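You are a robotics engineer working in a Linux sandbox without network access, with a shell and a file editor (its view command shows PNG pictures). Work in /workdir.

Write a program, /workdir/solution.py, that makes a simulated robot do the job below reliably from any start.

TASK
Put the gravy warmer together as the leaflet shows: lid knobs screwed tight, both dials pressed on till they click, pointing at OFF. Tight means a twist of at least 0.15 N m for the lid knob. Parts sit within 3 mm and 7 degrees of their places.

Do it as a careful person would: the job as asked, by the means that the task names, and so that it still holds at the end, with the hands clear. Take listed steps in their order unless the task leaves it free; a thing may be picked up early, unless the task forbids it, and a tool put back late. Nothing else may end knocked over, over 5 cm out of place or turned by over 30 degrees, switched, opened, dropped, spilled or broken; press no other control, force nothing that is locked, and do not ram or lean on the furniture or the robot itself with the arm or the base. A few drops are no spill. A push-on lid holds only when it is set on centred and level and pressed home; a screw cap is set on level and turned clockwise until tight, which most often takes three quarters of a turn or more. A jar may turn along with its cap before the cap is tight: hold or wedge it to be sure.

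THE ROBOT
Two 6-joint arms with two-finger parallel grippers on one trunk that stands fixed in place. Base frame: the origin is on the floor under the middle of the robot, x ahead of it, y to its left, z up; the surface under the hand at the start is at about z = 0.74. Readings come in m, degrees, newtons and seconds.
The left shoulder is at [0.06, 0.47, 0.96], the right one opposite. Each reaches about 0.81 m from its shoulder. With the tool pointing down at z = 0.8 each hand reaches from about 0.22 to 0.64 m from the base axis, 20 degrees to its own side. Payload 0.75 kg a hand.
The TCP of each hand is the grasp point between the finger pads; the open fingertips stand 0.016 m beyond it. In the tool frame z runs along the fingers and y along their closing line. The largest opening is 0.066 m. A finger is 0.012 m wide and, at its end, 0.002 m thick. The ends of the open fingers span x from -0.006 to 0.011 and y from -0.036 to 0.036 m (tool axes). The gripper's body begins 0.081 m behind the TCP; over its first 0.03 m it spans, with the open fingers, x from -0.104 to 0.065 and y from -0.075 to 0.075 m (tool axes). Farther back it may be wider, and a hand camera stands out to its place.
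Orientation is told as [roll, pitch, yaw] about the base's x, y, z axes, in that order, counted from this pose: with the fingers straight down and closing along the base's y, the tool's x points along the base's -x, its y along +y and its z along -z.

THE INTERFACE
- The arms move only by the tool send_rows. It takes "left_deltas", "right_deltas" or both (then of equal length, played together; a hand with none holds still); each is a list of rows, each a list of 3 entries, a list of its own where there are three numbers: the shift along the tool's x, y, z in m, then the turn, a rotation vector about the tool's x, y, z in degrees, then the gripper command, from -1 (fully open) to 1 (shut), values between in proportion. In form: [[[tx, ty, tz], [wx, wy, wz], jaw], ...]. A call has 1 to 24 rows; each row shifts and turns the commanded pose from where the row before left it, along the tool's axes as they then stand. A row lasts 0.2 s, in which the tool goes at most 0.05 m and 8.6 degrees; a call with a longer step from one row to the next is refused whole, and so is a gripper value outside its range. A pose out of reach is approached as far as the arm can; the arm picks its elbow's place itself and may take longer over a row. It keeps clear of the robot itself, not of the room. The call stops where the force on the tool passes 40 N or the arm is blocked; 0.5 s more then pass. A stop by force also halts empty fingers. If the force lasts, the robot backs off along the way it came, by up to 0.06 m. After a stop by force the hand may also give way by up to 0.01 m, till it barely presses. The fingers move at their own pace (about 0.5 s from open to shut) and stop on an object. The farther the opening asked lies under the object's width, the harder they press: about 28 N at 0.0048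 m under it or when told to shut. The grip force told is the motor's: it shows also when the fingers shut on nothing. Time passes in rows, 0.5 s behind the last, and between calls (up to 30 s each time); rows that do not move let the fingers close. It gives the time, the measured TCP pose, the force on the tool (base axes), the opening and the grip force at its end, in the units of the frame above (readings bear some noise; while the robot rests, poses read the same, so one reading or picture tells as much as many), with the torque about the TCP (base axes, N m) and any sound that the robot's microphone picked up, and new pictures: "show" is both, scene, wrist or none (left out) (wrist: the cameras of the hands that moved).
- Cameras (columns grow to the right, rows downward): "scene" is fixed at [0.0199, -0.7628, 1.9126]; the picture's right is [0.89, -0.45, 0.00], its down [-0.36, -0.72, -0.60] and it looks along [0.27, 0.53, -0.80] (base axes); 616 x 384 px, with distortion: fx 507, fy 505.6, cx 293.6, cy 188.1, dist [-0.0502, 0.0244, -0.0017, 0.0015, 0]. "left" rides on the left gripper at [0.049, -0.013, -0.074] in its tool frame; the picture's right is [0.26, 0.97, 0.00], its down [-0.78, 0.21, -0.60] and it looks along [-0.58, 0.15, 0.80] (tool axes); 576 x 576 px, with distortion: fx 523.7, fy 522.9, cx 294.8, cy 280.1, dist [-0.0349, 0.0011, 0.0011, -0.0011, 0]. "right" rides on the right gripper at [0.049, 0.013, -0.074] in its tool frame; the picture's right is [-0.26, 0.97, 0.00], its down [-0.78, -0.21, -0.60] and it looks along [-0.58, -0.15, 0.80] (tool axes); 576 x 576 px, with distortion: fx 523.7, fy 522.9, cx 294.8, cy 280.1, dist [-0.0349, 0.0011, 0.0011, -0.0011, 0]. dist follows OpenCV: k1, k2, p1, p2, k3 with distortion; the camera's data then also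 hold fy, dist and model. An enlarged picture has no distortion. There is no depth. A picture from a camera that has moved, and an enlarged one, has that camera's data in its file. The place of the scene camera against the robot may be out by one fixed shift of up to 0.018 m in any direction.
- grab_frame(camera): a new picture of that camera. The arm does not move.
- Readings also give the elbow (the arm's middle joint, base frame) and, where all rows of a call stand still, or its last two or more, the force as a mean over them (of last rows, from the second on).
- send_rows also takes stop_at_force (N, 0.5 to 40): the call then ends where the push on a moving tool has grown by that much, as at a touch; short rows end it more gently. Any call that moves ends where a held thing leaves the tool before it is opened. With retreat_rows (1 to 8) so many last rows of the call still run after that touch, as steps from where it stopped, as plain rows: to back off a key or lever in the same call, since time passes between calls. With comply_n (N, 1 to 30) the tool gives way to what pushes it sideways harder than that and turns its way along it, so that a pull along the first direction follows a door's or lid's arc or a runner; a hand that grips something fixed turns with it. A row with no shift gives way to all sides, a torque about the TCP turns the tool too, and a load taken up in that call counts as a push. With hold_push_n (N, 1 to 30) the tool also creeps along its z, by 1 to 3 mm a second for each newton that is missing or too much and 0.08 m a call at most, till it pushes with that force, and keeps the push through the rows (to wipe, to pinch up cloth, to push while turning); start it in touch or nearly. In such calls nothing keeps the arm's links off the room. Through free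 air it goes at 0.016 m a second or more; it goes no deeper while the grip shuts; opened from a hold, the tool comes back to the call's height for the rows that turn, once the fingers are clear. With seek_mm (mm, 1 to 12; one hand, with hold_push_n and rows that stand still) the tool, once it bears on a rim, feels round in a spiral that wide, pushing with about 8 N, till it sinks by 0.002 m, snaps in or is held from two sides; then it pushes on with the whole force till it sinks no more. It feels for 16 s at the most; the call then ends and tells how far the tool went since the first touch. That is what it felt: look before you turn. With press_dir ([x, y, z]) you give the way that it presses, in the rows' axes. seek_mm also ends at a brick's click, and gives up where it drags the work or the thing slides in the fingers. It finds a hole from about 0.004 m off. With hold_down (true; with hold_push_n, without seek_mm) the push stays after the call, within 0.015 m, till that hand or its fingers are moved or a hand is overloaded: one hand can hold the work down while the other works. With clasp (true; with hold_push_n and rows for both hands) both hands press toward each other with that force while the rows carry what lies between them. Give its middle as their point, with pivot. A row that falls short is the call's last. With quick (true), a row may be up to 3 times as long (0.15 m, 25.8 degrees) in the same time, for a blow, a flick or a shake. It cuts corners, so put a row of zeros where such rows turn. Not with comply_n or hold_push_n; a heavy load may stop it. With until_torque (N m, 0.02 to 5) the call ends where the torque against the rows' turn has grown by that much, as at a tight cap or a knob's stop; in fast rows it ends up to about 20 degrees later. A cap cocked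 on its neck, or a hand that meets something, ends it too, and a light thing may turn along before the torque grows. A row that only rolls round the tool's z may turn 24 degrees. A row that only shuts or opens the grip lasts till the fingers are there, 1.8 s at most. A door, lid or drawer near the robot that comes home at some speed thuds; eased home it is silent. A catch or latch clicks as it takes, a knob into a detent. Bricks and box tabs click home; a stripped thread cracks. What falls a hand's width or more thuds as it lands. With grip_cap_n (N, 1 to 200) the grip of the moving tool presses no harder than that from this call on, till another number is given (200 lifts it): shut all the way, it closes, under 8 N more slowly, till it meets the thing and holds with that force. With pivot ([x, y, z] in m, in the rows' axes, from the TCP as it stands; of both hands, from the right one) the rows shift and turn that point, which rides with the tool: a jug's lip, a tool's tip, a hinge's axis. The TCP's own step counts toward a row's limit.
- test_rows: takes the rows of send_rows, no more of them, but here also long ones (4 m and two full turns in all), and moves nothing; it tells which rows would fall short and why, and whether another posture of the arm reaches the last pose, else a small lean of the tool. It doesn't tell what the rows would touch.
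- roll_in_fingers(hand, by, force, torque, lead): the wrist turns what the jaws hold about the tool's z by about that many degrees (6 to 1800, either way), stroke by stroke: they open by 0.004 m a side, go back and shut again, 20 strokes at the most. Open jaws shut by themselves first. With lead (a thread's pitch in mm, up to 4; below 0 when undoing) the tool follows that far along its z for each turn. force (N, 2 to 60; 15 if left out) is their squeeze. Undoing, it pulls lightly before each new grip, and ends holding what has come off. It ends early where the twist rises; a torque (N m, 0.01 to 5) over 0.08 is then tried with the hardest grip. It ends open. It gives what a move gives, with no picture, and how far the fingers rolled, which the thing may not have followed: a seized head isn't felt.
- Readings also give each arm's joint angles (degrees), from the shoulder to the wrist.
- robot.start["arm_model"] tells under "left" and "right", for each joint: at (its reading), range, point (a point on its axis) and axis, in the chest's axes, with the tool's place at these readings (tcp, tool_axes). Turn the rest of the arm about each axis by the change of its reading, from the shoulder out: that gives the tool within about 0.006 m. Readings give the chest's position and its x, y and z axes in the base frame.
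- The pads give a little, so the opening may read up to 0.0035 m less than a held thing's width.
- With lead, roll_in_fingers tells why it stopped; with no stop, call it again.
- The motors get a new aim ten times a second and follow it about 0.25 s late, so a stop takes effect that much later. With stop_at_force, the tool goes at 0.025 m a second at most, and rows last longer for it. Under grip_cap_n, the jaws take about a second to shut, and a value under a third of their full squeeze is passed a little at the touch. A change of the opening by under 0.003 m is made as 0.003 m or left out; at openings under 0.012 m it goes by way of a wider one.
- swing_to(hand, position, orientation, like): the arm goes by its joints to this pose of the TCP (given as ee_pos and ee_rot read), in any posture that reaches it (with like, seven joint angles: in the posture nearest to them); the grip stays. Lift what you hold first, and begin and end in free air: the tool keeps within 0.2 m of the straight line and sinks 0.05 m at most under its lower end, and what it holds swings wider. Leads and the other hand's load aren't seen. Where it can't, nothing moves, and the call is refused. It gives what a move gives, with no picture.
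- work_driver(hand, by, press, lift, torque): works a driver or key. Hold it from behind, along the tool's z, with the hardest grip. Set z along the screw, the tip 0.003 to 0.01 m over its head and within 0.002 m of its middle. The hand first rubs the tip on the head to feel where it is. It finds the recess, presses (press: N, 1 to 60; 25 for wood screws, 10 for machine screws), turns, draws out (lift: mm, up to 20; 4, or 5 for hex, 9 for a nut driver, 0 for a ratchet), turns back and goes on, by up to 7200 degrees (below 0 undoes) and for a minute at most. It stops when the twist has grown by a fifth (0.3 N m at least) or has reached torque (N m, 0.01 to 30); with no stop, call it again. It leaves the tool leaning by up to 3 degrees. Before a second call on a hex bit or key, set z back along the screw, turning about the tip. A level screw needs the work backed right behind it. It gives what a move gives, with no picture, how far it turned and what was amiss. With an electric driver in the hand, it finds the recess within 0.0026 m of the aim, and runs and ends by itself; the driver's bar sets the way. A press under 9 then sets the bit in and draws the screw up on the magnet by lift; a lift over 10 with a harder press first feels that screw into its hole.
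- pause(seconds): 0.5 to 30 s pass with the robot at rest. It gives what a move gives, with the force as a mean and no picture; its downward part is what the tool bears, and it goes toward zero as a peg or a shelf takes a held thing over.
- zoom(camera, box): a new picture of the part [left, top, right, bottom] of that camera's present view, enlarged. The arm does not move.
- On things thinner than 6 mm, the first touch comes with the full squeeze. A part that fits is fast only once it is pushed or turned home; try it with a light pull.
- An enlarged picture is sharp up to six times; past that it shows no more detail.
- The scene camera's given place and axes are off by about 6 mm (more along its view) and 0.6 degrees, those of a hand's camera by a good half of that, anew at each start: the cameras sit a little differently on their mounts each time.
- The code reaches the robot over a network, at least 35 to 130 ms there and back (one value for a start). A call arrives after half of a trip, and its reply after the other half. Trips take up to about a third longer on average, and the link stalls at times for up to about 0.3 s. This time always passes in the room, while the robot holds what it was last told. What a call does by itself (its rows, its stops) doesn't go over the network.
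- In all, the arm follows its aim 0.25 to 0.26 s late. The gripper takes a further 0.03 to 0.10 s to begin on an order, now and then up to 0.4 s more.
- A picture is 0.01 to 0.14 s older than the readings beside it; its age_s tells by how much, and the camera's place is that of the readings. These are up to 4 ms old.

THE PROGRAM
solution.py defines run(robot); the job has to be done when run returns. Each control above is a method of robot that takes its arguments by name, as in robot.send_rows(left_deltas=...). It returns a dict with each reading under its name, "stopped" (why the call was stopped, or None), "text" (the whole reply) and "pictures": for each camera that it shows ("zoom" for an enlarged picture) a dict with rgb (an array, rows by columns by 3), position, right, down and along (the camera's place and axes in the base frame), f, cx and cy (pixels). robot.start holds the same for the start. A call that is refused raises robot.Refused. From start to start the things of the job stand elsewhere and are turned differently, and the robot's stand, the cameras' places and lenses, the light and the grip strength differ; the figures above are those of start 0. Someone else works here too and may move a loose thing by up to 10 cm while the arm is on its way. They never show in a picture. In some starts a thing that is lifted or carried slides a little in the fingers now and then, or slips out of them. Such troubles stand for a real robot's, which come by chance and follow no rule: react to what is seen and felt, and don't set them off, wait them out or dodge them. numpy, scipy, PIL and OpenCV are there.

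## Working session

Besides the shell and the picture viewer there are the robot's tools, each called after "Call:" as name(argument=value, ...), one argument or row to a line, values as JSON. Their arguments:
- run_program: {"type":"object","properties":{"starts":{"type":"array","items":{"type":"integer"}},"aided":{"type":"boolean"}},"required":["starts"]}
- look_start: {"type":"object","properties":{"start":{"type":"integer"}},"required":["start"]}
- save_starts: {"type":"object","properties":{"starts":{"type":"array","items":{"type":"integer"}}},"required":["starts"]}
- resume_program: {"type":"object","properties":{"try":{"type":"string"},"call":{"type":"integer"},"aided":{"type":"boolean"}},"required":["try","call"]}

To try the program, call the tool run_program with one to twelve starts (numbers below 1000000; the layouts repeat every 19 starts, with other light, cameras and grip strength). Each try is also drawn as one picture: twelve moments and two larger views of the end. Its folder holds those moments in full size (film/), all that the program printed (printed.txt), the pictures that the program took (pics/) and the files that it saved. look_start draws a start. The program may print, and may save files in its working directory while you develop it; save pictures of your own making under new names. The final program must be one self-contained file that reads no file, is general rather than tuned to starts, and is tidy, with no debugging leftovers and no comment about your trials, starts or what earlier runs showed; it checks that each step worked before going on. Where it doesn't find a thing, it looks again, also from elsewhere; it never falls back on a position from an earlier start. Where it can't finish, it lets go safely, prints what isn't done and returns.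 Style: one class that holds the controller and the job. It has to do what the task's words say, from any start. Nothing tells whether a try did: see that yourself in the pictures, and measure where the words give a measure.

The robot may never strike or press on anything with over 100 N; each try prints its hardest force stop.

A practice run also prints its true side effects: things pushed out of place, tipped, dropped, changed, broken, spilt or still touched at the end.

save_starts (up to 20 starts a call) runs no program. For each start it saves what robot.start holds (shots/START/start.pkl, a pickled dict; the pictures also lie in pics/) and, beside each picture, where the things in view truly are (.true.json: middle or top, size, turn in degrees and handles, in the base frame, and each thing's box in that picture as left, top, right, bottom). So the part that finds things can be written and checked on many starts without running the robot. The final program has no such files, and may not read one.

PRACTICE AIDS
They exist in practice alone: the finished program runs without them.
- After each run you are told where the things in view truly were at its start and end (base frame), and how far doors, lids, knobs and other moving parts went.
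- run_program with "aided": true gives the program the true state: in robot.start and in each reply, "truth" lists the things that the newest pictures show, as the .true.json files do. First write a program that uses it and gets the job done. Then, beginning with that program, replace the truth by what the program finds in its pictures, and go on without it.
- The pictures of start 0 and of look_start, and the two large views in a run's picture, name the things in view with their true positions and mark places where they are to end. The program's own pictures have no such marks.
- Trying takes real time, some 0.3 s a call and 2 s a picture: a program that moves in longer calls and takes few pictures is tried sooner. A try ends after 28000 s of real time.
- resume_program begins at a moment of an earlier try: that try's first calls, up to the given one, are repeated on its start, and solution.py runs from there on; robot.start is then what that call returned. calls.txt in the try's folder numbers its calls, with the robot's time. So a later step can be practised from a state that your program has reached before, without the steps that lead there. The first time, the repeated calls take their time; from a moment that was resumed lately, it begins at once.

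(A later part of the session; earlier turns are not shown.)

```bash
cd /workdir && sed -n 901,1330p solution.py
```

```text
            points = np.r_[points, cage(KINDS[arm.load.kind].shape, arm.hold)]
        choices, level = [], max(pose[2, 3], self.tool(arm)[2, 3])
        for rise in (-300, 0, 35, 70, 110, 160, 220):
            corners = self.arch(arm, goal, level + rise)
            path = np.vstack([np.linspace(a, b, int(1.5 * rows_between(arm, a, b)) + 2)[1:]
                              for a, b in zip(corners, corners[1:])])
            tools = np.array([forward(arm, q + self.state[arm.offsets]) for q in path])
            costs = self.crowding(arm, tools, points, 30.0, self.lying())
            choices.append((np.maximum(0, costs - 1.5).sum() + max(0, rise + 35) / 50, corners))
            if costs.max() < 1.5:
                break
        corners = min(choices, key=lambda choice: choice[0])[1]
        slowness = 1 + 0.3 * KINDS[arm.load.kind].weight if arm.load else 1
        legs = [a + eased(slowness * rows_between(arm, a, b))[:, None] * (b - a)
                for a, b in zip(corners, corners[1:]) if abs(b - a).max() > 0.1]
        arm.parked = False
        for leg in legs:
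            self.follow(arm, leg)

    def travel(self, arm, pose):
        """Parks the other arm, unless that holds a part, takes the tool to a pose and lets its swing die down."""
        if not self.other(arm).load:
            self.park(self.other(arm))
        self.fly(arm, pose)
        self.read(self.robot.pause(seconds=0.8))

    def approach(self, arm, pose):
        """Travels to a pose in free air from which fine work begins."""
        self.travel(arm, pose)
        self.take_over(arm)

    def park(self, arm):
        if not arm.parked:
            self.fly(arm, hand_pose(0, 0, [330, arm.shoulder[1], 1050]))
            arm.parked = True

    def withdraw(self, arm):
        """Draws the fingers back and up from what they are round."""
        self.glide(arm, backed(self.tool(arm)))

    # ------------------------------------------------------------ looking

    def look(self, arm, point=None, radius=None):
        """A picture of the arm's camera, enlarged to so much round a point if one is given."""
        view = Record(arm=arm, q=arm.q, width=arm.width, pose=self.tool(arm) @ self.camera_mount(arm), **vars(arm.lens))
        box = np.array([0, 0, FRAME, FRAME])
        if point is not None:
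            half = np.clip(1.1 * view.focal * radius / norm(point - view.pose[:3, 3]), 56, FRAME / 2)
            middle = np.clip(project(view, point), half, FRAME - half)
            box = np.r_[middle - half, middle + half]
        picture = self.robot.zoom(camera=arm.name, box=[int(round(b)) for b in box])['pictures']['zoom']
        view.rgb = np.ascontiguousarray(picture['rgb'])
        view.focal, view.centre = np.float32(picture['f']), np.float32([picture['cx'], picture['cy']])
        hidden = sum(hull_mask(view, apply(self.tool(hand), finger_points(solid, side, hand.width)))
                     for hand in self.arms if hand is arm or hand.load for solid in FINGER_SOLIDS for side in (1, -1))
        view.clear = cv2.erode((hidden == 0).astype(np.uint8), np.ones((11, 11)), borderValue=0)
        return prepare_edges(view)

    def face(self, arm, point, distance, aside=0.0, lean=0.0, but=None):
        """Brings the camera to a clear view of a point, about that far off, that far round it and with that lean."""
        ray = unit(np.r_[((294, 200) - arm.lens.centre) / arm.lens.focal, 1])
        ways = np.array(list(product(range(-75, 76, 15), range(-30, 41, 10), (1.0, 1.3, 1.7))))
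        ahead, mount = heading(point - arm.shoulder), self.camera_mount(arm)
        tools = np.array([hand_pose(ahead + azimuth, tip, point) @ shift(*-apply(mount, ray * distance * scale))
                          for azimuth, tip, scale in ways])
        costs = self.pose_costs(arm, tools, arm.width, 35.0, self.lying())
        costs += (((ways - [aside, lean, 1]) / [45, 25, 0.4]) ** 2).sum(1)
        eyes = (tools @ mount)[:, :3, 3]
        sights = point + np.linspace(30, distance, 20)[:, None] * unit(eyes - point)[:, None]
        costs += 6 * np.clip(1 - self.gaps(sights, self.lying(but))[1:].min((0, 2)) / 16, 0, 1)
        if costs.min() > 25:
            raise Setback(f'the {arm.name} camera has no view of {point.round()}')
        self.travel(arm, tools[costs.argmin()])

    def learn(self, predict, slack, view, model, least, rounds=1):
        """Fits a model whose pose in the camera follows from the state, and corrects the state by what is found.

        slack is the covariance of what the state cannot explain. Tells whether the model was there.
        """
        expected = predict(self.state)
        slopes = jacobian(lambda state: untwist(inverse(expected) @ predict(state)), self.state)
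        spread = slopes @ self.doubt @ slopes.T + slack
        fit = fit_pose(view, model, view.pose @ expected, spread, self.rng, rounds)
        if fit.match < least or fit.hits < 50:
            return False
        gain = self.doubt @ slopes.T @ np.linalg.inv(spread)
        self.revise(self.state + gain @ untwist(inverse(view.pose @ expected) @ fit.pose))
        self.doubt = self.doubt - gain @ (spread - fit.spread) @ gain.T
        return True

    def calibrate_camera(self, arm, views):
        """Finds how the camera sits on the hand from the open fingers, which stand still in all its pictures."""
        view = Record(**vars(views[0]))
        view.rgb, view.clear = np.mean([v.rgb for v in views], axis=0), np.pad(np.ones((FRAME - 8,) * 2, np.uint8), 4)
        edges = np.vstack([polyline(finger_points(FINGER_OUTLINE, side, view.width), 1.0) for side in (1, -1)])
        return self.learn(lambda state: inverse(self.camera_mount(arm, state)), variances(*[0.05] * 3, *[0.1] * 3),
                          prepare_edges(view), lambda eye: edges, 0.7, rounds=2)

    def unscreened(self, edges, pose, eye, but=None):
        """Those edges of a thing at a pose that no other part hides from the eye, which is given in its frame."""
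        for part in self.parts:
            if part is not but and part.pose is not None and norm((part.pose - pose)[:3, 3]) < 220:
                local = inverse(part.pose) @ pose
                edges = edges[~screened(KINDS[part.kind].shape, apply(local, edges[:, :3]), apply(local, eye))]
        return edges

    # ------------------------------------------------------------ the warmer

    def warmer_edges(self, eye):
        return self.unscreened(WARMER_EDGES, self.warmer(), eye)

    def sight_warmer(self, view, rounds=1):
        """Corrects the calibration and the warmer's place by its top; False if that is not where it should be."""
        arm = view.arm

        def camera(state):
            return forward(arm, view.q + state[arm.offsets]) @ self.camera_mount(arm, state)

        in_camera = inverse(camera(self.state)) @ self.warmer()
        wobble = jacobian(lambda v: untwist(inverse(in_camera) @ twist(v) @ in_camera), np.zeros(6))
        slack = wobble @ variances(0.15, 0.15, 0.2, 0.5, 0.5, 0.5) @ wobble.T
        found = self.learn(lambda state: inverse(camera(state)) @ self.warmer(state), slack, view, self.warmer_edges,
                           0.55, rounds)
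        view.pose = camera(self.state)
        return found

    def spot_warmer(self, view):
        """Searches a whole picture for the warmer; tells whether it shows there beyond doubt."""
        for guess in dark_plates(view):
            fits = []
            for plate, pose in product(PLATES, (guess, guess @ turn(z=180))):
                if not self.table or angle_between(pose[:3, 0], self.warmer()[:3, 0]) <= 90:
                    fit = fit_pose(view, lambda eye: moved(shift(*-plate), self.warmer_edges(eye + plate)), pose,
                                   variances(2.5, 2.5, 4, 8, 8, 10), self.rng, rounds=2)
                    fits.append((fit, apply(fit.pose, -plate)))
            (best, middle), (second, _) = sorted(fits, key=lambda item: -item[0].hits)[:2]
            if best.match > 0.6 and best.hits > max(120, second.hits + 35):
                middle = on_plane(view, project(view, middle), UP * DECK)
                self.revise(np.r_[self.state[:24], middle, heading(best.pose[:3, 0])])
                self.doubt[24:, 24:] += variances(15, 15, 0, 4)
                return self.sight_warmer(view, rounds=3)
        return False

    def stand_at(self, arm, azimuth, radius, lean, z):
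        """Goes to a lookout, given from the arm's shoulder with the azimuth counted away from the other arm."""
        azimuth *= arm.side
        self.travel(arm, hand_pose(azimuth, lean, arm.shoulder * [1, 1, 0] + apply(turn(z=azimuth), [radius, 0, z])))

    def find_warmer(self, arm):
        for lookout in WARMER_LOOKOUTS:
            self.stand_at(arm, *lookout)
            view = self.look(arm)
            if self.sight_warmer(view, rounds=3) or self.spot_warmer(view):
                return view
        raise Setback('the warmer is nowhere to be seen')

    def check_warmer(self, arm, point, distance, aside=0.0, lean=0.0):
        """Looks at a point of the warmer to see where it stands now, and searches for it if it has been moved."""
        for turned in (0, -35, 35):
            self.face(arm, apply(self.warmer(), point), distance, aside + turned, lean)
            view = self.look(arm)
            if self.sight_warmer(view, rounds=2):
                break
            if not self.spot_warmer(view):
                view = self.find_warmer(arm)
        return view

    # ------------------------------------------------------------ the parts

    def fit_part(self, view, kind, pose, spread, but=None, rounds=1):
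        def model(eye):
            edges = outline(KINDS[kind].shape, eye)
            if self.on_warmer(pose):
                edges = edges[(apply(pose, edges[:, :3])[:, 2] > DECK) | (norm(edges[:, :2], axis=1) < 50)]
            return self.unscreened(edges, pose, eye, but) if but else edges

        fit = fit_pose(view, model, pose, spread, self.rng, rounds)
        fit.kind, fit.good = kind, fit.match > KINDS[kind].match and fit.hits > 40
        fit.sure = fit.match > 1.15 * KINDS[kind].match
        return fit

    def adopt(self, part, view, pose):
        """Records a part's pose as seen in a view; a dial that is in no hand gets its pointer along y."""
        holders = [arm for arm in self.arms if arm.load is part]
        angle = pointer_turn(view, pose) if part.kind == 'dial' and not holders else None
        part.pose, part.pointer_seen = pose @ turn(z=angle or 0), angle is not None
        for arm in holders:
            arm.hold = inverse(self.tool(arm)) @ part.pose

    def measure(self, arm, part, *ranges):
        """Corrects a part's pose by sight, searching wider while the fit is poor; False if it is gone."""
        kind, fits = KINDS[part.kind], []
        pivot = apply(inverse(arm.hold), FINGERTIPS) if arm.load is part else kind.shape.middle
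        for lean, stray, height in ranges:
            view = self.look(arm, middle_of(part), kind.shape.size / 2 + 2.5 * stray + 4)
            spread = leeway(part.pose, pivot, lean, stray, height)
            fit = self.fit_part(view, part.kind, part.pose, spread, part, rounds=2)
            fit.view, fit.moved = view, norm(apply(fit.pose, kind.shape.middle) - middle_of(part))
            if fit.good or fit.hits > 40 and fit.match > 0.8 * kind.match and fit.moved < 1.5:
                fits.append(fit)
            if fit.good and fit.match > 0.55:
                break
        if fits:
            best = max(fits, key=lambda fit: fit.match - min(0.05, 0.01 * fit.moved))
            self.adopt(part, best.view, best.pose)
        return bool(fits)

    def identify(self, view, kinds, spot, ground):
        """The best fit of a part of these kinds lying toward a spot, or None."""
        fits, tries = [], [[(kind, *way) for way in rest_poses(kind, view, spot, ground)] for kind in kinds]
        for ways in zip(*tries):
            fits += [fit for fit in (self.fit_part(view, *way) for way in ways) if fit.good]
            if any(fit.match > 1.3 * KINDS[fit.kind].match for fit in fits):
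                break
        return max(fits, key=lambda fit: fit.hits * fit.match, default=None)

    def register(self, view, fit):
        """Decides which part has been found: one that was missing, or else the nearest of its kind, which was moved."""
        if fit.kind == 'crock':
            rim = project(view, apply(fit.pose, circle(57, 74, 60)[:, :3]))
            red = np.median(redness(sample(view.rgb, rim))[sample(view.clear, rim) > 0]) > 0.35
            parts = [part for part in self.parts if part.kind == 'crock' and (part.index == 0) == red]
        else:
            parts = [part for part in self.parts if part.kind == fit.kind]

        def unlikelihood(part):
            return 25 if part.pose is None else norm((part.pose - fit.pose)[:3, 3]) + 1000 * self.on_warmer(part.pose)

        part = min(parts, key=unlikelihood)
        sought_in_vain = part.lost_at is not None and norm(middle_of(fit) - part.lost_at) < 12
        at_leaflet = self.table and box_gap(*self.table.boxes[-1], middle_of(fit)) < 25
        suspect = sought_in_vain or at_leaflet or unlikelihood(part) > 25
        if unlikelihood(part) < 150 and (fit.sure or not suspect):
            self.adopt(part, view, fit.pose)

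    def notice(self, arm, keenness=1.0):
        """Takes a wide picture, and a close one of each spot on the wood that no known thing accounts for."""
        view = self.look(arm)
        for kinds, radius, z, least in ((('lid', 'crock'), 58, 780, 0.11), (('dial', 'collar', 'knob'), 15, 757, 0.22)):
            for spot in odd_spots(view, radius, z, least / keenness)[:10]:
                sight = spot + np.arange(-25, 400, 5)[:, None] * unit(view.pose[:3, 3] - spot)
                if self.gaps(sight[sight[:, 2] > BOARD + 5], self.lying()).min() > 4 and all(
                        norm(sight - middle_of(part), axis=1).min() > 15 for part in self.lying()):
                    close = self.look(arm, spot, 1.3 * radius + 20)
                    fit = self.identify(close, kinds, spot, (TABLE + BOARD) / 2)
                    if fit:
                        self.register(close, fit)
        return view

    def nearer_arm(self, point):
        return min(self.arms, key=lambda arm: norm(point - arm.shoulder))

    def comb(self, arm, part, place):
        """Looks spot by spot for a part round a place on the warmer, where nothing stands out as it does on wood."""
        kind, levels = KINDS[part.kind], np.arange(-WELL_DEPTH - 1, 30)
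        spots = apply(self.warmer(), level_grid(0, 12 - WARMER_HALF, WARMER_HALF, 18).reshape(-1, 3))
        for spot in sorted(spots[norm((spots - place)[:, :2], axis=1) < 110], key=lambda spot: norm(spot - place)):
            rings = spot + np.array([circle(0.9 * kind.shape.radius, z, 12)[:, :3] for z in levels])
            ground = DECK + max(levels[self.gaps(rings, self.lying()).min((0, 2)) < 0], default=0)
            spot = np.r_[spot[:2], ground] + kind.shape.middle
            view = self.look(arm, spot, 1.3 * kind.shape.radius + 20)
            fit = self.identify(view, [part.kind], spot, ground)
            if fit and fit.sure and norm(middle_of(fit) - spot) < 22 and all(
                    norm(middle_of(fit) - middle_of(other)) > 6 for other in self.lying()):
                return self.adopt(part, view, fit.pose)

    def search(self, part):
        """If a part is missing, looks for it where it was lost and then all over the table."""
        near = self.warmer()[:3, 3] if part.lost_at is None else part.lost_at
        places = [near] + sorted((np.array([x, y, BOARD]) for x in (330, 490, 650) for y in np.linspace(-520, 520, 7)),
                                 key=lambda place: norm(place - near))
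        for aside, place in product((0, 50, -50), places):
            if part.pose is not None:
                return
            arm = self.nearer_arm(place)
            self.face(arm, np.r_[place[:2], BOARD], 380, aside, -20)
            self.notice(arm, keenness=1.7)
            if part.pose is None and place is part.lost_at:
                self.face(arm, np.r_[place[:2], DECK], 300, aside, -10)
                self.comb(arm, part, place)
        raise Setback(f'a {part.kind} is nowhere to be seen')

    def examine(self, arm, part):
        """Takes a close look at a part, from other sides too if need be; if it is gone, finds it again."""
        shape, last = KINDS[part.kind].shape, middle_of(part)
        for aside, lean in ((0, 0), (45, 10), (-45, 10)):
            self.face(arm, last, 170 + 2 * shape.radius, aside, lean, part)
            if self.measure(arm, part, NEAR, FAR):
                return
            known, part.pose = part.pose, None
            self.notice(arm)
            if part.pose is not None:
                raise Setback(f'the {part.kind} is not where it was')
            part.pose = known
        part.pose, part.lost_at = None, last
        raise Setback(f'the {part.kind} is not where it was')

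    def survey(self):
        """Calibrates each arm on the warmer, finds the parts and maps what else is on the table."""
        sheets = []
        for arm in self.arms:
            self.take_over(arm)
            arm.parked = False
            self.park(arm)
        for arm in self.arms:
            backdrops = []
            for lookout in WARMER_LOOKOUTS[2::-1] + WARMER_LOOKOUTS[3:]:
                self.stand_at(arm, *lookout)
                backdrops.append(self.look(arm))
                if len(backdrops) >= 3 and self.calibrate_camera(arm, backdrops):
                    break
            else:
                raise Setback(f'the {arm.name} camera does not show its fingers')
            self.find_warmer(arm)
            for distance, aside, lean in ((330, 45, 20), (220, 20, 30), (270, 0, 0), (220, -20, 30), (330, -45, 20)):
                view = self.check_warmer(arm, np.array([0, -35.0, 0]), distance, aside * arm.side, lean)
            sheets.append(wood_from_above(view))
            for lookout in TABLE_LOOKOUTS:
                self.stand_at(arm, *lookout)
                sheets.append(wood_from_above(self.notice(arm)))
        self.table = map_table(sheets, lambda points: self.gaps(points, self.lying())[1:].min(0) < 35)

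    # ------------------------------------------------------------ planning

    def entry(self, part, pose):
        """How far straight up or down a part has to go at a pose."""
        return max(KINDS[part.kind].entry, DECK - pose[2, 3]) if self.on_warmer(pose) else 6

    def grasps(self, arm, part, pose, ways, lifted=True):
        """Tool poses and their costs for a part at a pose: a row for each way to hold it, a column for each spin."""
        tools = (pose @ SPINS[None] @ np.linalg.inv(ways)[:, None]).reshape(-1, 4, 4)
        parts = self.lying(part) + [Record(kind=part.kind, pose=pose)]
        costs = self.pose_costs(arm, tools, KINDS[part.kind].width + SLACK, 2.5, parts)
        if lifted:
            above = shift(z=self.entry(part, pose) + 25) @ tools
            costs += 0.3 * (1 + KINDS[part.kind].weight) * strain(self.readings_for(arm, above))
        return tools.reshape(len(ways), -1, 4, 4), costs.reshape(len(ways), -1)

    def hold_costs(self, part, pose):
        """The least cost of a part at a pose for each arm and each way to hold it."""
        ways, dislike = holds(part)
        return np.array([self.grasps(arm, part, pose, ways)[1].min(1) + dislike for arm in self.arms])

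    def free_spots(self, part):
        """Level places with room to set a part down, the roomiest first."""
        radius = KINDS[part.kind].shape.radius
        spots = np.array(list(product(range(260, 680, 15), range(-500, 501, 15), (TABLE, BOARD, DECK))))
        feet = spots[:, None] + circle(radius + 8, -3, 12)[:, :3]
        borne = (self.gaps(feet, []).min(0) < 0).all(1) & (read_map(self.table.inland, spots) > radius + 20)
        spots = spots[borne]
        room = np.zeros(len(spots))
        for reach in np.arange(0, radius + 80, 10):
            ring = spots[:, None] + circle(reach, 6 if reach < radius + 35 else 18, 24)[:, :3]
            room += 10 * ((room == reach) & (self.gaps(ring, self.lying(part)).min((0, 2)) > 4))
        chosen = []
        for spot, space in sorted(zip(spots, room), key=lambda item: -item[1]):
            if space > radius + 22 and all(norm(spot - other) > 110 for other in chosen):
                chosen.append(spot)
        if part.kind == 'crock':
            between = apply(self.warmer(), np.linspace(*WELLS, 7)[2:5])
            chosen += [spot for spot in between if all(norm((spot - middle_of(p))[:2]) > 104 for p in self.lying(part))]
        return chosen

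    def route(self, part, seat):
        """The first leg of the easiest way to a seat, by other places if the part must change hands or be righted.

        Returns the whole way's cost, the arm, how it is to hold the part, and where it is to set it down.
        """
        stops = [seat, part.pose]
        costs = [self.hold_costs(part, pose) for pose in stops]
        costs[0][:, holds(part)[0][:, 2, 2] > -0.5] = np.inf        # level fingers leave the camera no view of the seat
        if (costs[0] + costs[1]).min() > REGRASP + 4:
            spots = self.free_spots(part)
            stops += [shift(*spot) for spot in spots]
            if tilt(part.pose) > 60:
                shape = KINDS[part.kind].shape
                near = sorted((spot for spot in spots if spot[2] < DECK), key=lambda spot: norm(spot - middle_of(part)))
                stops += [shift(*spot + UP * shape.radius) @ spin @ turn(y=90) @ shift(*-shape.middle)
                          for spot in near[:3] for spin in SPINS[::4]]
            costs += [self.hold_costs(part, pose) for pose in stops[2:]]
        costs = np.array(costs)
        legs = (costs[:, None] + costs[None]).min((2, 3))
        onward = np.r_[0, np.full(len(stops) - 1, np.inf)]
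        for _ in range(3):
            onward[2:] = (legs + onward).min(1)[2:] + REGRASP
        stop = (legs[1] + onward).argmin()
        arm, way = np.unravel_index((costs[1] + costs[stop]).argmin(), costs[1].shape)
        return legs[1, stop] + onward[stop], self.arms[arm], holds(part)[0][way], stops[stop]

    # ------------------------------------------------------------ picking and placing

    def best_grasp(self, arm, part, pose, hold):
        """The easiest tool pose for a part held that way, and for a dial on its shaft the one that leaves it at OFF."""
        (tools,), (costs,) = self.grasps(arm, part, pose, hold[None])
        if costs.min() > 25:
            raise Setback(f'the {arm.name} arm cannot get at the {part.kind}')
        if part.kind == 'dial' and arm.load:
            costs = costs + [min(1.2, abs(self.off_error(tool @ hold)) / 80) for tool in tools]
        return tools[costs.argmin()]

    def track(self, arm, part, tool):
        """Looks at a part that is just ahead of the fingers, and shifts a tool pose by as much as the part is off."""
        before = middle_of(part)
        if not self.measure(arm, part, CLOSE) or norm(middle_of(part) - before) > 8:
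            raise Setback(f'the {part.kind} is not at the fingers')
        return shift(*middle_of(part) - before) @ tool

    def reach_round(self, arm, part, tool):
        """Brings the open fingers round a part at about that tool pose, checking on the way where the part is."""
        self.set_jaws(arm, KINDS[part.kind].width + SLACK)
        self.approach(arm, backed(tool))
        tool = self.track(arm, part, tool)
        self.glide(arm, tool, 8)
        self.settle(arm, tool if part.kind == 'crock' else self.track(arm, part, tool), within=(1.3, 1.2))

    def close_on(self, arm, part):
        width = KINDS[part.kind].width
        self.set_jaws(arm, 0)
        if abs(arm.width - width) > min(5, width / 2):
            raise Setback(f'the fingers missed the {part.kind}')

    def measure_load(self, arm):
        """Sees how the part sits in the fingers now."""
        if not self.measure(arm, arm.load, CLOSE, SLIPPED):
            raise Setback(f'the {arm.load.kind} does not show in the fingers')

    def pick(self, arm, part, hold):
        self.reach_round(arm, part, self.best_grasp(arm, part, part.pose, hold))
        self.close_on(arm, part)
        arm.load, arm.hold, arm.origin = part, inverse(self.tool(arm)) @ part.pose, part.pose
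```

```bash
cd /workdir && sed -n 1331,1770p solution.py
```

```text
        self.glide(arm, shift(z=self.entry(part, part.pose) + 18) @ self.tool(arm), 7)
        self.measure_load(arm)

    def base_offset(self, arm, goal):
        """How far the thing under a goal is off its known place, as far as it shows past the held part."""
        kind, under = KINDS[arm.load.kind], (inverse(self.warmer()) @ goal)[:3, 3] * [1, 1, 0]
        view, known = self.look(arm, goal[:3, 3], 45 + kind.shape.radius), self.warmer() @ shift(*under)
        fits = [fit_pose(view, lambda eye: moved(shift(*-under), self.warmer_edges(eye + under)), known,
                         variances(0.3, 0.3, 0.3, 1.5, 1.5, 1.2), self.rng, rounds=2)]
        for base in self.pile(arm.load)[:-1]:
            known = base.pose
            fits.append(self.fit_part(view, base.kind, known, variances(0.3, 0.3, 0.01, 1.5, 1.5, 1.2), base, rounds=2))
        if fits[-1].count > 80 and max(fit.match for fit in fits) < 0.3:
            raise Setback(f'the seat of the {arm.load.kind} is not where it was')
        return (fits[-1].pose - known)[:3, 3] * (fits[-1].match > 0.5 and fits[-1].hits > 40)

    def lower(self, arm, goal, height):
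        """Lowers the held part gently to a height above a goal."""
        for extra in (0, 3):
            self.glide(arm, shift(z=height - extra) @ goal @ inverse(arm.hold), 4, push=2.5)
            if (arm.load.pose - goal)[2, 3] < height + 2:
                break

    def sink(self, arm, goal, height, slack):
        """Lowers the held part and sees whether it has got there, or has caught and stayed behind or tipped."""
        self.lower(arm, goal, height)
        self.measure_load(arm)
        return (arm.load.pose - goal)[2, 3] < height + slack and tilt(arm.load.pose) < 6

    def second_sight(self, arm):
        """Has the idle arm see how a crock hangs over its well; the camera beside the crock does not see its foot."""
        helper = self.other(arm)
        for aside in (0, 25, -25):
            self.check_warmer(helper, WELLS[arm.load.station] + [0, -30, 20], 380, aside)
            if self.measure(helper, arm.load, HANGING) or self.measure(helper, arm.load, SLIPPED, FAR):
                break
        self.park(helper)

    def place(self, arm, seat):
        """Sets the held part on a seat on the warmer, steering by sight."""
        part, entry = arm.load, KINDS[arm.load.kind].entry
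        goal = self.best_grasp(arm, part, seat, arm.hold) @ arm.hold
        seat = inverse(self.warmer()) @ goal

        def above(height):
            return shift(z=height) @ goal @ inverse(arm.hold)

        self.approach(arm, above(entry + 32))
        for nudge in ((0, 0), (0, 0), (1.5, 0), (-0.8, 1.3), (-0.8, -1.3)):
            self.measure_load(arm)
            self.glide(arm, above(entry + 17), 8)
            if part.kind == 'crock':
                self.second_sight(arm)
                goal = shift(*nudge) @ self.warmer() @ seat
                self.glide(arm, above(entry + 6), 5)
            else:
                goal = shift(*nudge) @ shift(*self.base_offset(arm, self.warmer() @ seat)) @ self.warmer() @ seat
                self.glide(arm, above(entry + 6), 5)
                self.measure_load(arm)
            self.settle(arm, above(entry + 4.5), arm.hold[:3, 3], (0.7, 2.5))
            if (entry < 12 or self.sink(arm, goal, entry - 9, 4.5)) and self.sink(arm, goal, 0, 2.8):
                return
            self.glide(arm, shift(z=entry + 28 - (part.pose - goal)[2, 3]) @ self.tool(arm), 7)
        raise Setback(f'the {part.kind} does not go down')

    def put_down(self, arm, goal):
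        """Leaves the held part at a free spot."""
        goal = self.best_grasp(arm, arm.load, goal, arm.hold) @ arm.hold
        self.approach(arm, shift(z=35) @ goal @ inverse(arm.hold))
        self.measure(arm, arm.load, CLOSE, SLIPPED)
        self.lower(arm, goal, -1)
        self.let_go(arm)

    def let_go(self, arm):
        self.set_jaws(arm, arm.width + SLACK * (arm.jaw > 0.9))
        arm.load = None
        self.withdraw(arm)
        self.set_jaws(arm, OPENING)

    def bring(self, part):
        """Takes a part to its seat, in as many legs as that needs. Returns the arm, which still holds it there."""
        for _ in range(5):
            _, arm, hold, stop = self.route(part, self.seat(part.kind, part.station))
            final = norm(stop - self.seat(part.kind, part.station)) < 1
            if final and KINDS[part.kind].base:
                self.verify(arm, self.pile(part)[-2])
            elif self.on_warmer(stop):
                stop = inverse(self.warmer()) @ stop
                self.inspect(arm, int(stop[0, 3] > 0), None)
                stop = self.warmer() @ stop
            before = middle_of(part)
            self.examine(arm, part)
            if norm(middle_of(part) - before) < 15:
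                self.pick(arm, part, hold)
                if final:
                    self.place(arm, self.seat(part.kind, part.station))
                    return arm
                self.put_down(arm, stop)
                self.examine(arm, part)
        raise Setback(f'the {part.kind} did not get to its seat')

    def move_out(self, part):
        """Takes a part from a tight place beside the warmer, where the crocks would leave the hand too little room."""
        costs, warmer = self.hold_costs(part, part.pose), self.boxes()[0]
        if box_gap(*warmer, middle_of(part)) < 70 and costs.min() > 4:
            stops = [shift(*spot) for spot in self.free_spots(part) if box_gap(*warmer, spot) > 70] or [part.pose]
            costs = np.array([costs + self.hold_costs(part, stop) for stop in stops])
            stop, arm, way = np.unravel_index(costs.argmin(), costs.shape)
            self.examine(self.arms[arm], part)
            self.pick(self.arms[arm], part, holds(part)[0][way])
            self.put_down(self.arms[arm], stops[stop])

    def recover(self):
        """After a setback: sets down what a hand still holds, and draws the hands clear."""
        for arm in self.arms:
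            part = arm.load
            if part:
                self.set_jaws(arm, 0)
                if arm.width < KINDS[part.kind].width / 2:
                    part.lost_at, part.pose, arm.load = middle_of(part), None, None
            if arm.load:
                self.glide(arm, shift(z=self.entry(part, part.pose) + 10) @ self.tool(arm), 5)
                stops = [arm.origin] + [shift(*spot) for spot in self.free_spots(part)]
                costs = [self.grasps(arm, part, stop, arm.hold[None])[1].min() for stop in stops]
                costs[0] += REGRASP
                self.put_down(arm, stops[np.argmin(costs)])
            elif not arm.parked:
                self.let_go(arm)

    # ------------------------------------------------------------ turning and pressing

    def stance(self, part):
        """The arm and the hold that turn a standing part farthest in one stroke, and the spins at its two ends."""
        ways, choices = holds(part)[0], []
        for arm in self.arms:
            costs = self.grasps(arm, part, shift(*part.pose[:3, 3]), ways, lifted=False)[1]
            for count in range(3, STROKE // 10 + 2):
                worst = ndimage.maximum_filter1d(costs, count, mode='wrap', origin=-(count // 2))
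                way, low = np.unravel_index(worst.argmin(), worst.shape)
                stance = Record(arm=arm, hold=ways[way], low=10.0 * low, high=10.0 * (low + count - 1))
                choices.append((worst.min() + 30 / (count - 1), stance))
        cost, stance = min(choices, key=lambda choice: choice[0])
        if cost > 35:
            raise Setback(f'no arm can turn the {part.kind}')
        return stance

    @staticmethod
    def spun(part, stance, spin):
        return shift(*part.pose[:3, 3]) @ turn(z=spin) @ inverse(stance.hold)

    def orbit(self, part, stance, start, end, push=0.0, drift=(0, 0)):
        """Swings the hand about a part's axis from one spin to another; returns the twist that it then feels."""
        arm, rows = stance.arm, abs(end - start) / (4.5 if push else 7.0)
        level = shift(z=(self.tool(arm) - self.spun(part, stance, start))[2, 3] if push else 0)
        creep = np.r_[drift, -0.15 * push]
        tools = [shift(*share * creep) @ level @ self.spun(part, stance, start + (end - start) * share)
                 for share in np.r_[0, eased(rows)]]
        self.follow(arm, self.readings_for(arm, tools), push)
        return arm.torque[2] + np.cross((self.tool(arm) - part.pose)[:3, 3] / 1000, arm.force)[2]

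    def regrip(self, part, stance, spin):
        """Centres the open fingers on a part and shuts them."""
        self.settle(stance.arm, self.track(stance.arm, part, self.spun(part, stance, spin)), within=(1.2, 1.8))
        self.close_on(stance.arm, part)

    def off_error(self, pose):
        """How far a dial at this pose has to turn to point at OFF."""
        return wrap(self.state[27] - heading(pose[:3, 0]))

    def point_at_off(self, dial):
        stance = self.stance(dial)
        arm, middle = stance.arm, (stance.low + stance.high) / 2
        self.reach_round(arm, dial, self.spun(dial, stance, middle))
        spin = middle
        for _ in range(10):
            if dial.fast or abs(self.off_error(dial.pose)) < 1.7:
                break
            half = np.clip(self.off_error(dial.pose) / 2, stance.low - middle, stance.high - middle)
            self.orbit(dial, stance, spin, middle - half)
            self.regrip(dial, stance, middle - half)
            spin = middle + half
            self.orbit(dial, stance, middle - half, spin, push=0.5)
            dial.pose = dial.pose @ turn(z=2 * half)
            self.set_jaws(arm, KINDS['dial'].width + SLACK)
            self.measure(arm, dial, NEAR)
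        self.let_go(arm)
        return arm

    def press_home(self, dial):
        """Presses on a dial with the fingertips, harder and harder until it clicks, as long as it stays at OFF."""
        ways = np.array(list(product(range(0, 360, 15), LEANS)))
        tips = FINGERTIPS + np.outer(np.sign(ways[:, 1]), [5, 0, 0])
        top = apply(dial.pose, UP * KINDS['dial'].shape.height)
        tools = np.array([hand_pose(*way, top) @ shift(*-tip) for way, tip in zip(ways, tips)])
        costs = np.array([self.pose_costs(arm, tools, 12.0, 5.0, self.lying(dial)) for arm in self.arms])
        which, way = np.unravel_index((costs + (ways[:, 1] / 30) ** 2).argmin(), costs.shape)
        arm, tool = self.arms[which], tools[way]
        self.approach(arm, backed(tool))
        tool = self.track(arm, dial, tool)
        self.set_jaws(arm, 12.0)
        self.glide(arm, shift(z=14) @ tool)
        self.glide(arm, shift(z=5) @ tool, 5)
        self.settle(arm, shift(z=4) @ tool)
        self.glide(arm, tool, 3, push=1.5)
        for push in (4, 8, 14, 19, 24, 28, 32, 35):
            skew = pointer_skew(self.look(arm, top, 20), dial.pose) - self.off_error(dial.pose)
            if dial.fast or norm(arm.force) > 35 or abs(skew) > min(5.5, 3.5 + 0.4 * len(self.snags)):
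                break
            self.follow(arm, [arm.q] * 3, push)
        self.set_jaws(arm, 12.0)
        self.glide(arm, shift(z=15) @ tool, 8)
        self.let_go(arm)
        return arm

    def set_dial(self, dial):
        """Turns a dial that is on its shaft to OFF and presses it home; once it has clicked it no longer turns."""
        if not dial.fast and abs(self.off_error(dial.pose)) > 2.0:
            self.verify(self.point_at_off(dial), dial)
        if not dial.fast and abs(self.off_error(dial.pose)) < 3.0:
            self.verify(self.press_home(dial), dial)
        if not dial.fast:
            raise Setback('the dial has not clicked home at OFF')

    def start_thread(self, arm):
        """Turns the knob that has just been set on its stud as far as the present grip allows."""
        knob, arm.load = arm.load, None
        axis = Record(pose=shift(*knob.pose[:3, 3]))
        stance = Record(arm=arm, hold=inverse(self.tool(arm)) @ axis.pose)
        costs = self.grasps(arm, knob, axis.pose, stance.hold[None], lifted=False)[1][0]
        steps = np.cumprod(costs[:-13:-1] < costs[0] + 3).sum()
        knob.stance, knob.twists = None, []
        self.orbit(axis, stance, 0, -10 * steps, push=5.0)

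    @staticmethod
    def firm_strokes(knob):
        """How many strokes in a row have met a tight knob's twist, counted beyond that of the first, free strokes."""
        return int(np.cumprod([felt - np.median(knob.twists[:5]) > TIGHT for felt in knob.twists[::-1]]).sum())

    def offsets(self, station):
        """How far the crock and the lid stand from the middle of their well."""
        return [(apply(self.fitted(kind, station).pose, UP * height) - apply(self.warmer(), WELLS[station]))[:2]
                for kind, height in (('crock', 72), ('lid', 6))]

    def wind(self, knob):
        """Turns a knob clockwise for some strokes, each of which also steers the lid toward its middle.

        The hand bears down meanwhile, which keeps the lid from turning along until the twist is well past tight.
        """
        stance, (crock, lid) = knob.stance, self.offsets(knob.station)
        arm, spin = stance.arm, stance.high
        self.reach_round(arm, knob, self.spun(knob, stance, spin))
        home, habit = knob.pose[:2, 3] + crock / 2 - lid, np.zeros(2)
        for stroke in range(12):
            firm, overdue = self.firm_strokes(knob), len(knob.twists) * (stance.high - stance.low) > 1900
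            if stroke and (firm >= 3 or stroke >= 9 and not firm):
                break
            start = min(stance.high, stance.low + 70) if firm or overdue else stance.high
            if stroke:
                self.orbit(knob, stance, spin, start)
            self.regrip(knob, stance, start)
            miss = np.clip(home - knob.pose[:2, 3], -2, 2)
            habit = np.clip(habit + 0.4 * miss, -1.5, 1.5)
            spin, push = stance.low, 14.0 if firm or overdue else 10.0
            knob.twists.append(self.orbit(knob, stance, start, spin, push, miss + habit))
            self.set_jaws(arm, KINDS['knob'].width + SLACK)
        self.let_go(arm)

    def screw_down(self, knob):
        """Winds a knob on until it sits on its collar and has held against three firm twists; then centres the lid."""
        stance = knob.stance = knob.stance or self.stance(knob)
        while not knob.fast and (len(knob.twists) - 6) * (stance.high - stance.low) < 2800:
            self.wind(knob)
            self.verify(stance.arm, knob)
            gap = (knob.pose - self.fitted('collar', knob.station).pose)[2, 3] - KINDS['collar'].shape.height
            knob.fast = self.firm_strokes(knob) >= 3 and gap < 1.2
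        for limit in (1.6, 1.8, 2.0, 2.2):
            crock, lid = self.offsets(knob.station)
            if max(norm(crock) - 0.4, norm(lid), norm(lid - crock)) > limit:
                self.centre(knob)
                self.verify(stance.arm, knob)

    def centre(self, knob):
        """Slides a lid by its knob to the middle of the well, after nudging the crock there if that stands off."""
        stance, (crock, lid) = knob.stance, self.offsets(knob.station)
        arm, spin = stance.arm, (stance.low + stance.high) / 2
        self.reach_round(arm, knob, self.spun(knob, stance, spin))
        well = knob.pose[:2, 3] - lid
        for goal in [well - 2 * unit(crock), well] if norm(crock) > 1.7 else [well + crock / 2]:
            for _ in range(3):
                if norm(goal - knob.pose[:2, 3]) > 0.8:
                    self.regrip(knob, stance, spin)
                    self.measure(arm, knob, NEAR)
                    miss = np.clip(goal - knob.pose[:2, 3], -6, 6)
                    self.settle(arm, shift(*miss + 0.4 * unit(miss)) @ self.tool(arm), within=(0.7, 2.5))
                    self.set_jaws(arm, KINDS['knob'].width + SLACK)
                    self.measure(arm, knob, NEAR)
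        self.let_go(arm)

    # ------------------------------------------------------------ the job

    def fitted(self, kind, station):
        return next((part for part in self.parts if part.kind == kind and part.station == station), None)

    def pile(self, part):
        """A part and those that belong under it, lowest first."""
        return self.pile(self.fitted(KINDS[part.kind].base, part.station)) + [part] if part else []

    def seat(self, kind, station):
        """The pose in which a part belongs: over its shaft, in its well, in its crock or on its lid's stud."""
        seat = self.warmer() @ shift(*(SHAFTS if kind == 'dial' else WELLS)[station] + UP * KINDS[kind].seat)
        guide = KINDS[kind].base and self.fitted('crock' if kind == 'lid' else 'lid', station)
        if guide and self.seated(guide):
            seat[:2, 3] = apply(guide.pose, UP * (seat - guide.pose)[2, 3])[:2]
        return seat

    def seated(self, part):
        """Whether a part is down in its well or crock, or on its shaft or stud."""
        if part.pose is None:
            return False
        kind, (x, y, z) = KINDS[part.kind], (part.pose - self.seat(part.kind, part.station))[:3, 3]
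        low, high = -kind.sinks - 4, 3.5 - kind.sinks * (part.kind == 'crock')
        return np.hypot(x, y) < 7 and low < z < high and tilt(part.pose) < min(6.5, 150 / kind.shape.radius)

    def inspect(self, arm, station, part):
        """Sees where the warmer stands now and then, if one is given, how a part and those under it sit."""
        self.doubt[24:, 24:] += variances(1.5, 1.5, 0.05, 0.5)
        dial = part is not None and part.kind == 'dial'
        for aside, lean in ((0, 0), (40, 15), (-40, 15), (0, -20)):
            self.check_warmer(arm, SHAFTS[station] if dial else (SHAFTS[station] + 2 * WELLS[station]) / 3 + 30 * UP,
                              220 if dial else 270, aside, lean)
            unseen = [layer for layer in self.pile(part) if not self.measure(arm, layer, NEAR, FAR)]
            if not unseen and (not dial or part.pointer_seen):
                return
        for layer in unseen:
            self.examine(arm, layer)

    def verify(self, arm, part):
        self.inspect(arm, part.station, part)
        if not self.seated(part):
            raise Setback(f'the {part.kind} does not sit right')

    def install(self, part):
        """Puts a part in its place, unless it is there already, and makes it fast; first what belongs under it."""
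        for layer in self.pile(part)[:-1]:
            if not self.seated(layer):
                self.search(layer)
                self.install(layer)
        self.dial = part if part.kind == 'dial' else None
        if self.on_warmer(part.pose):
            self.inspect(self.nearer_arm(middle_of(part)), part.station, part)
        if not (self.seated(part) or part.fast):
            arm = self.bring(part)
            if part.kind == 'knob':
                self.start_thread(arm)
            self.let_go(arm)
            if part.kind == 'crock':
                part.pose = self.seat('crock', part.station) @ shift(z=-KINDS['crock'].sinks)
            self.verify(arm, part)
        if part.kind == 'dial':
            self.set_dial(part)
        if part.kind == 'knob':
            self.screw_down(part)

    def persist(self, step, part=None):
        """Does a step; after a setback it frees the hands, finds what is missing and tries again another way."""
        self.snags = []
        for attempt in range(8):
            try:
                if attempt or any(arm.load for arm in self.arms):
                    self.recover()
                if part is None:
                    return step()
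                self.search(part)
                return step(part)
            except (Setback, np.linalg.LinAlgError) as setback:
                print(f'Setback: {setback}.')
                self.snags += [self.tool(arm) for arm in self.arms if not arm.parked]

    def allot(self, kind):
        """Gives the two parts of a kind their stations, the easier way round; returns them, the harder one first."""
        parts = [part for part in self.parts if part.kind == kind]
        for part in parts:
            self.persist(self.search, part)
        orders = [(0, 1)] if kind == 'crock' else [(0, 1), (1, 0)]
        costs = np.array([[0 if part.pose is None else self.route(part, self.seat(kind, station))[0]
                           for part, station in zip(parts, order)] for order in orders])
        best = np.minimum(costs, 99).sum(1).argmin()
        for part, station in zip(parts, orders[best]):
            part.station = station
        return parts if costs[best, 0] > costs[best, 1] else parts[::-1]

    def unfinished(self):
        """What is not as the leaflet shows it."""
        for kind, station in product(KINDS, (0, 1)):
            part = self.fitted(kind, station)
            if not (part and self.seated(part)):
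                yield f'the {kind} on the {SIDES[station]} side is not in its place'
            elif kind in ('dial', 'knob') and not part.fast:
                yield f'the {kind} on the {SIDES[station]} side is loose'
            elif kind == 'dial' and abs(self.off_error(part.pose)) > 6.5:
                yield f'the dial on the {SIDES[station]} side does not point at OFF'

    def assemble(self):
        for part in self.lying():
            if KINDS[part.kind].base:
                self.persist(self.move_out, part)
        for kind in KINDS:
            for part in self.allot(kind):
                self.persist(self.install, part)
                if not self.seated(part):
                    return
        for part in self.parts:         # a last look at everything, which mends what later work has shifted
            if part.fast:
                self.persist(self.install, part)

    def retire(self):
        for arm in self.arms:
            self.park(arm)

    def run(self):
        self.persist(self.survey)
        if self.table:
            self.assemble()
        self.persist(self.recover)
        self.persist(self.retire)
        print('\n'.join(f'Not done: {what}.' for what in self.unfinished()) or 'The gravy warmer is put together.')


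def run(robot):
    WarmerAssembly(robot).run()
```

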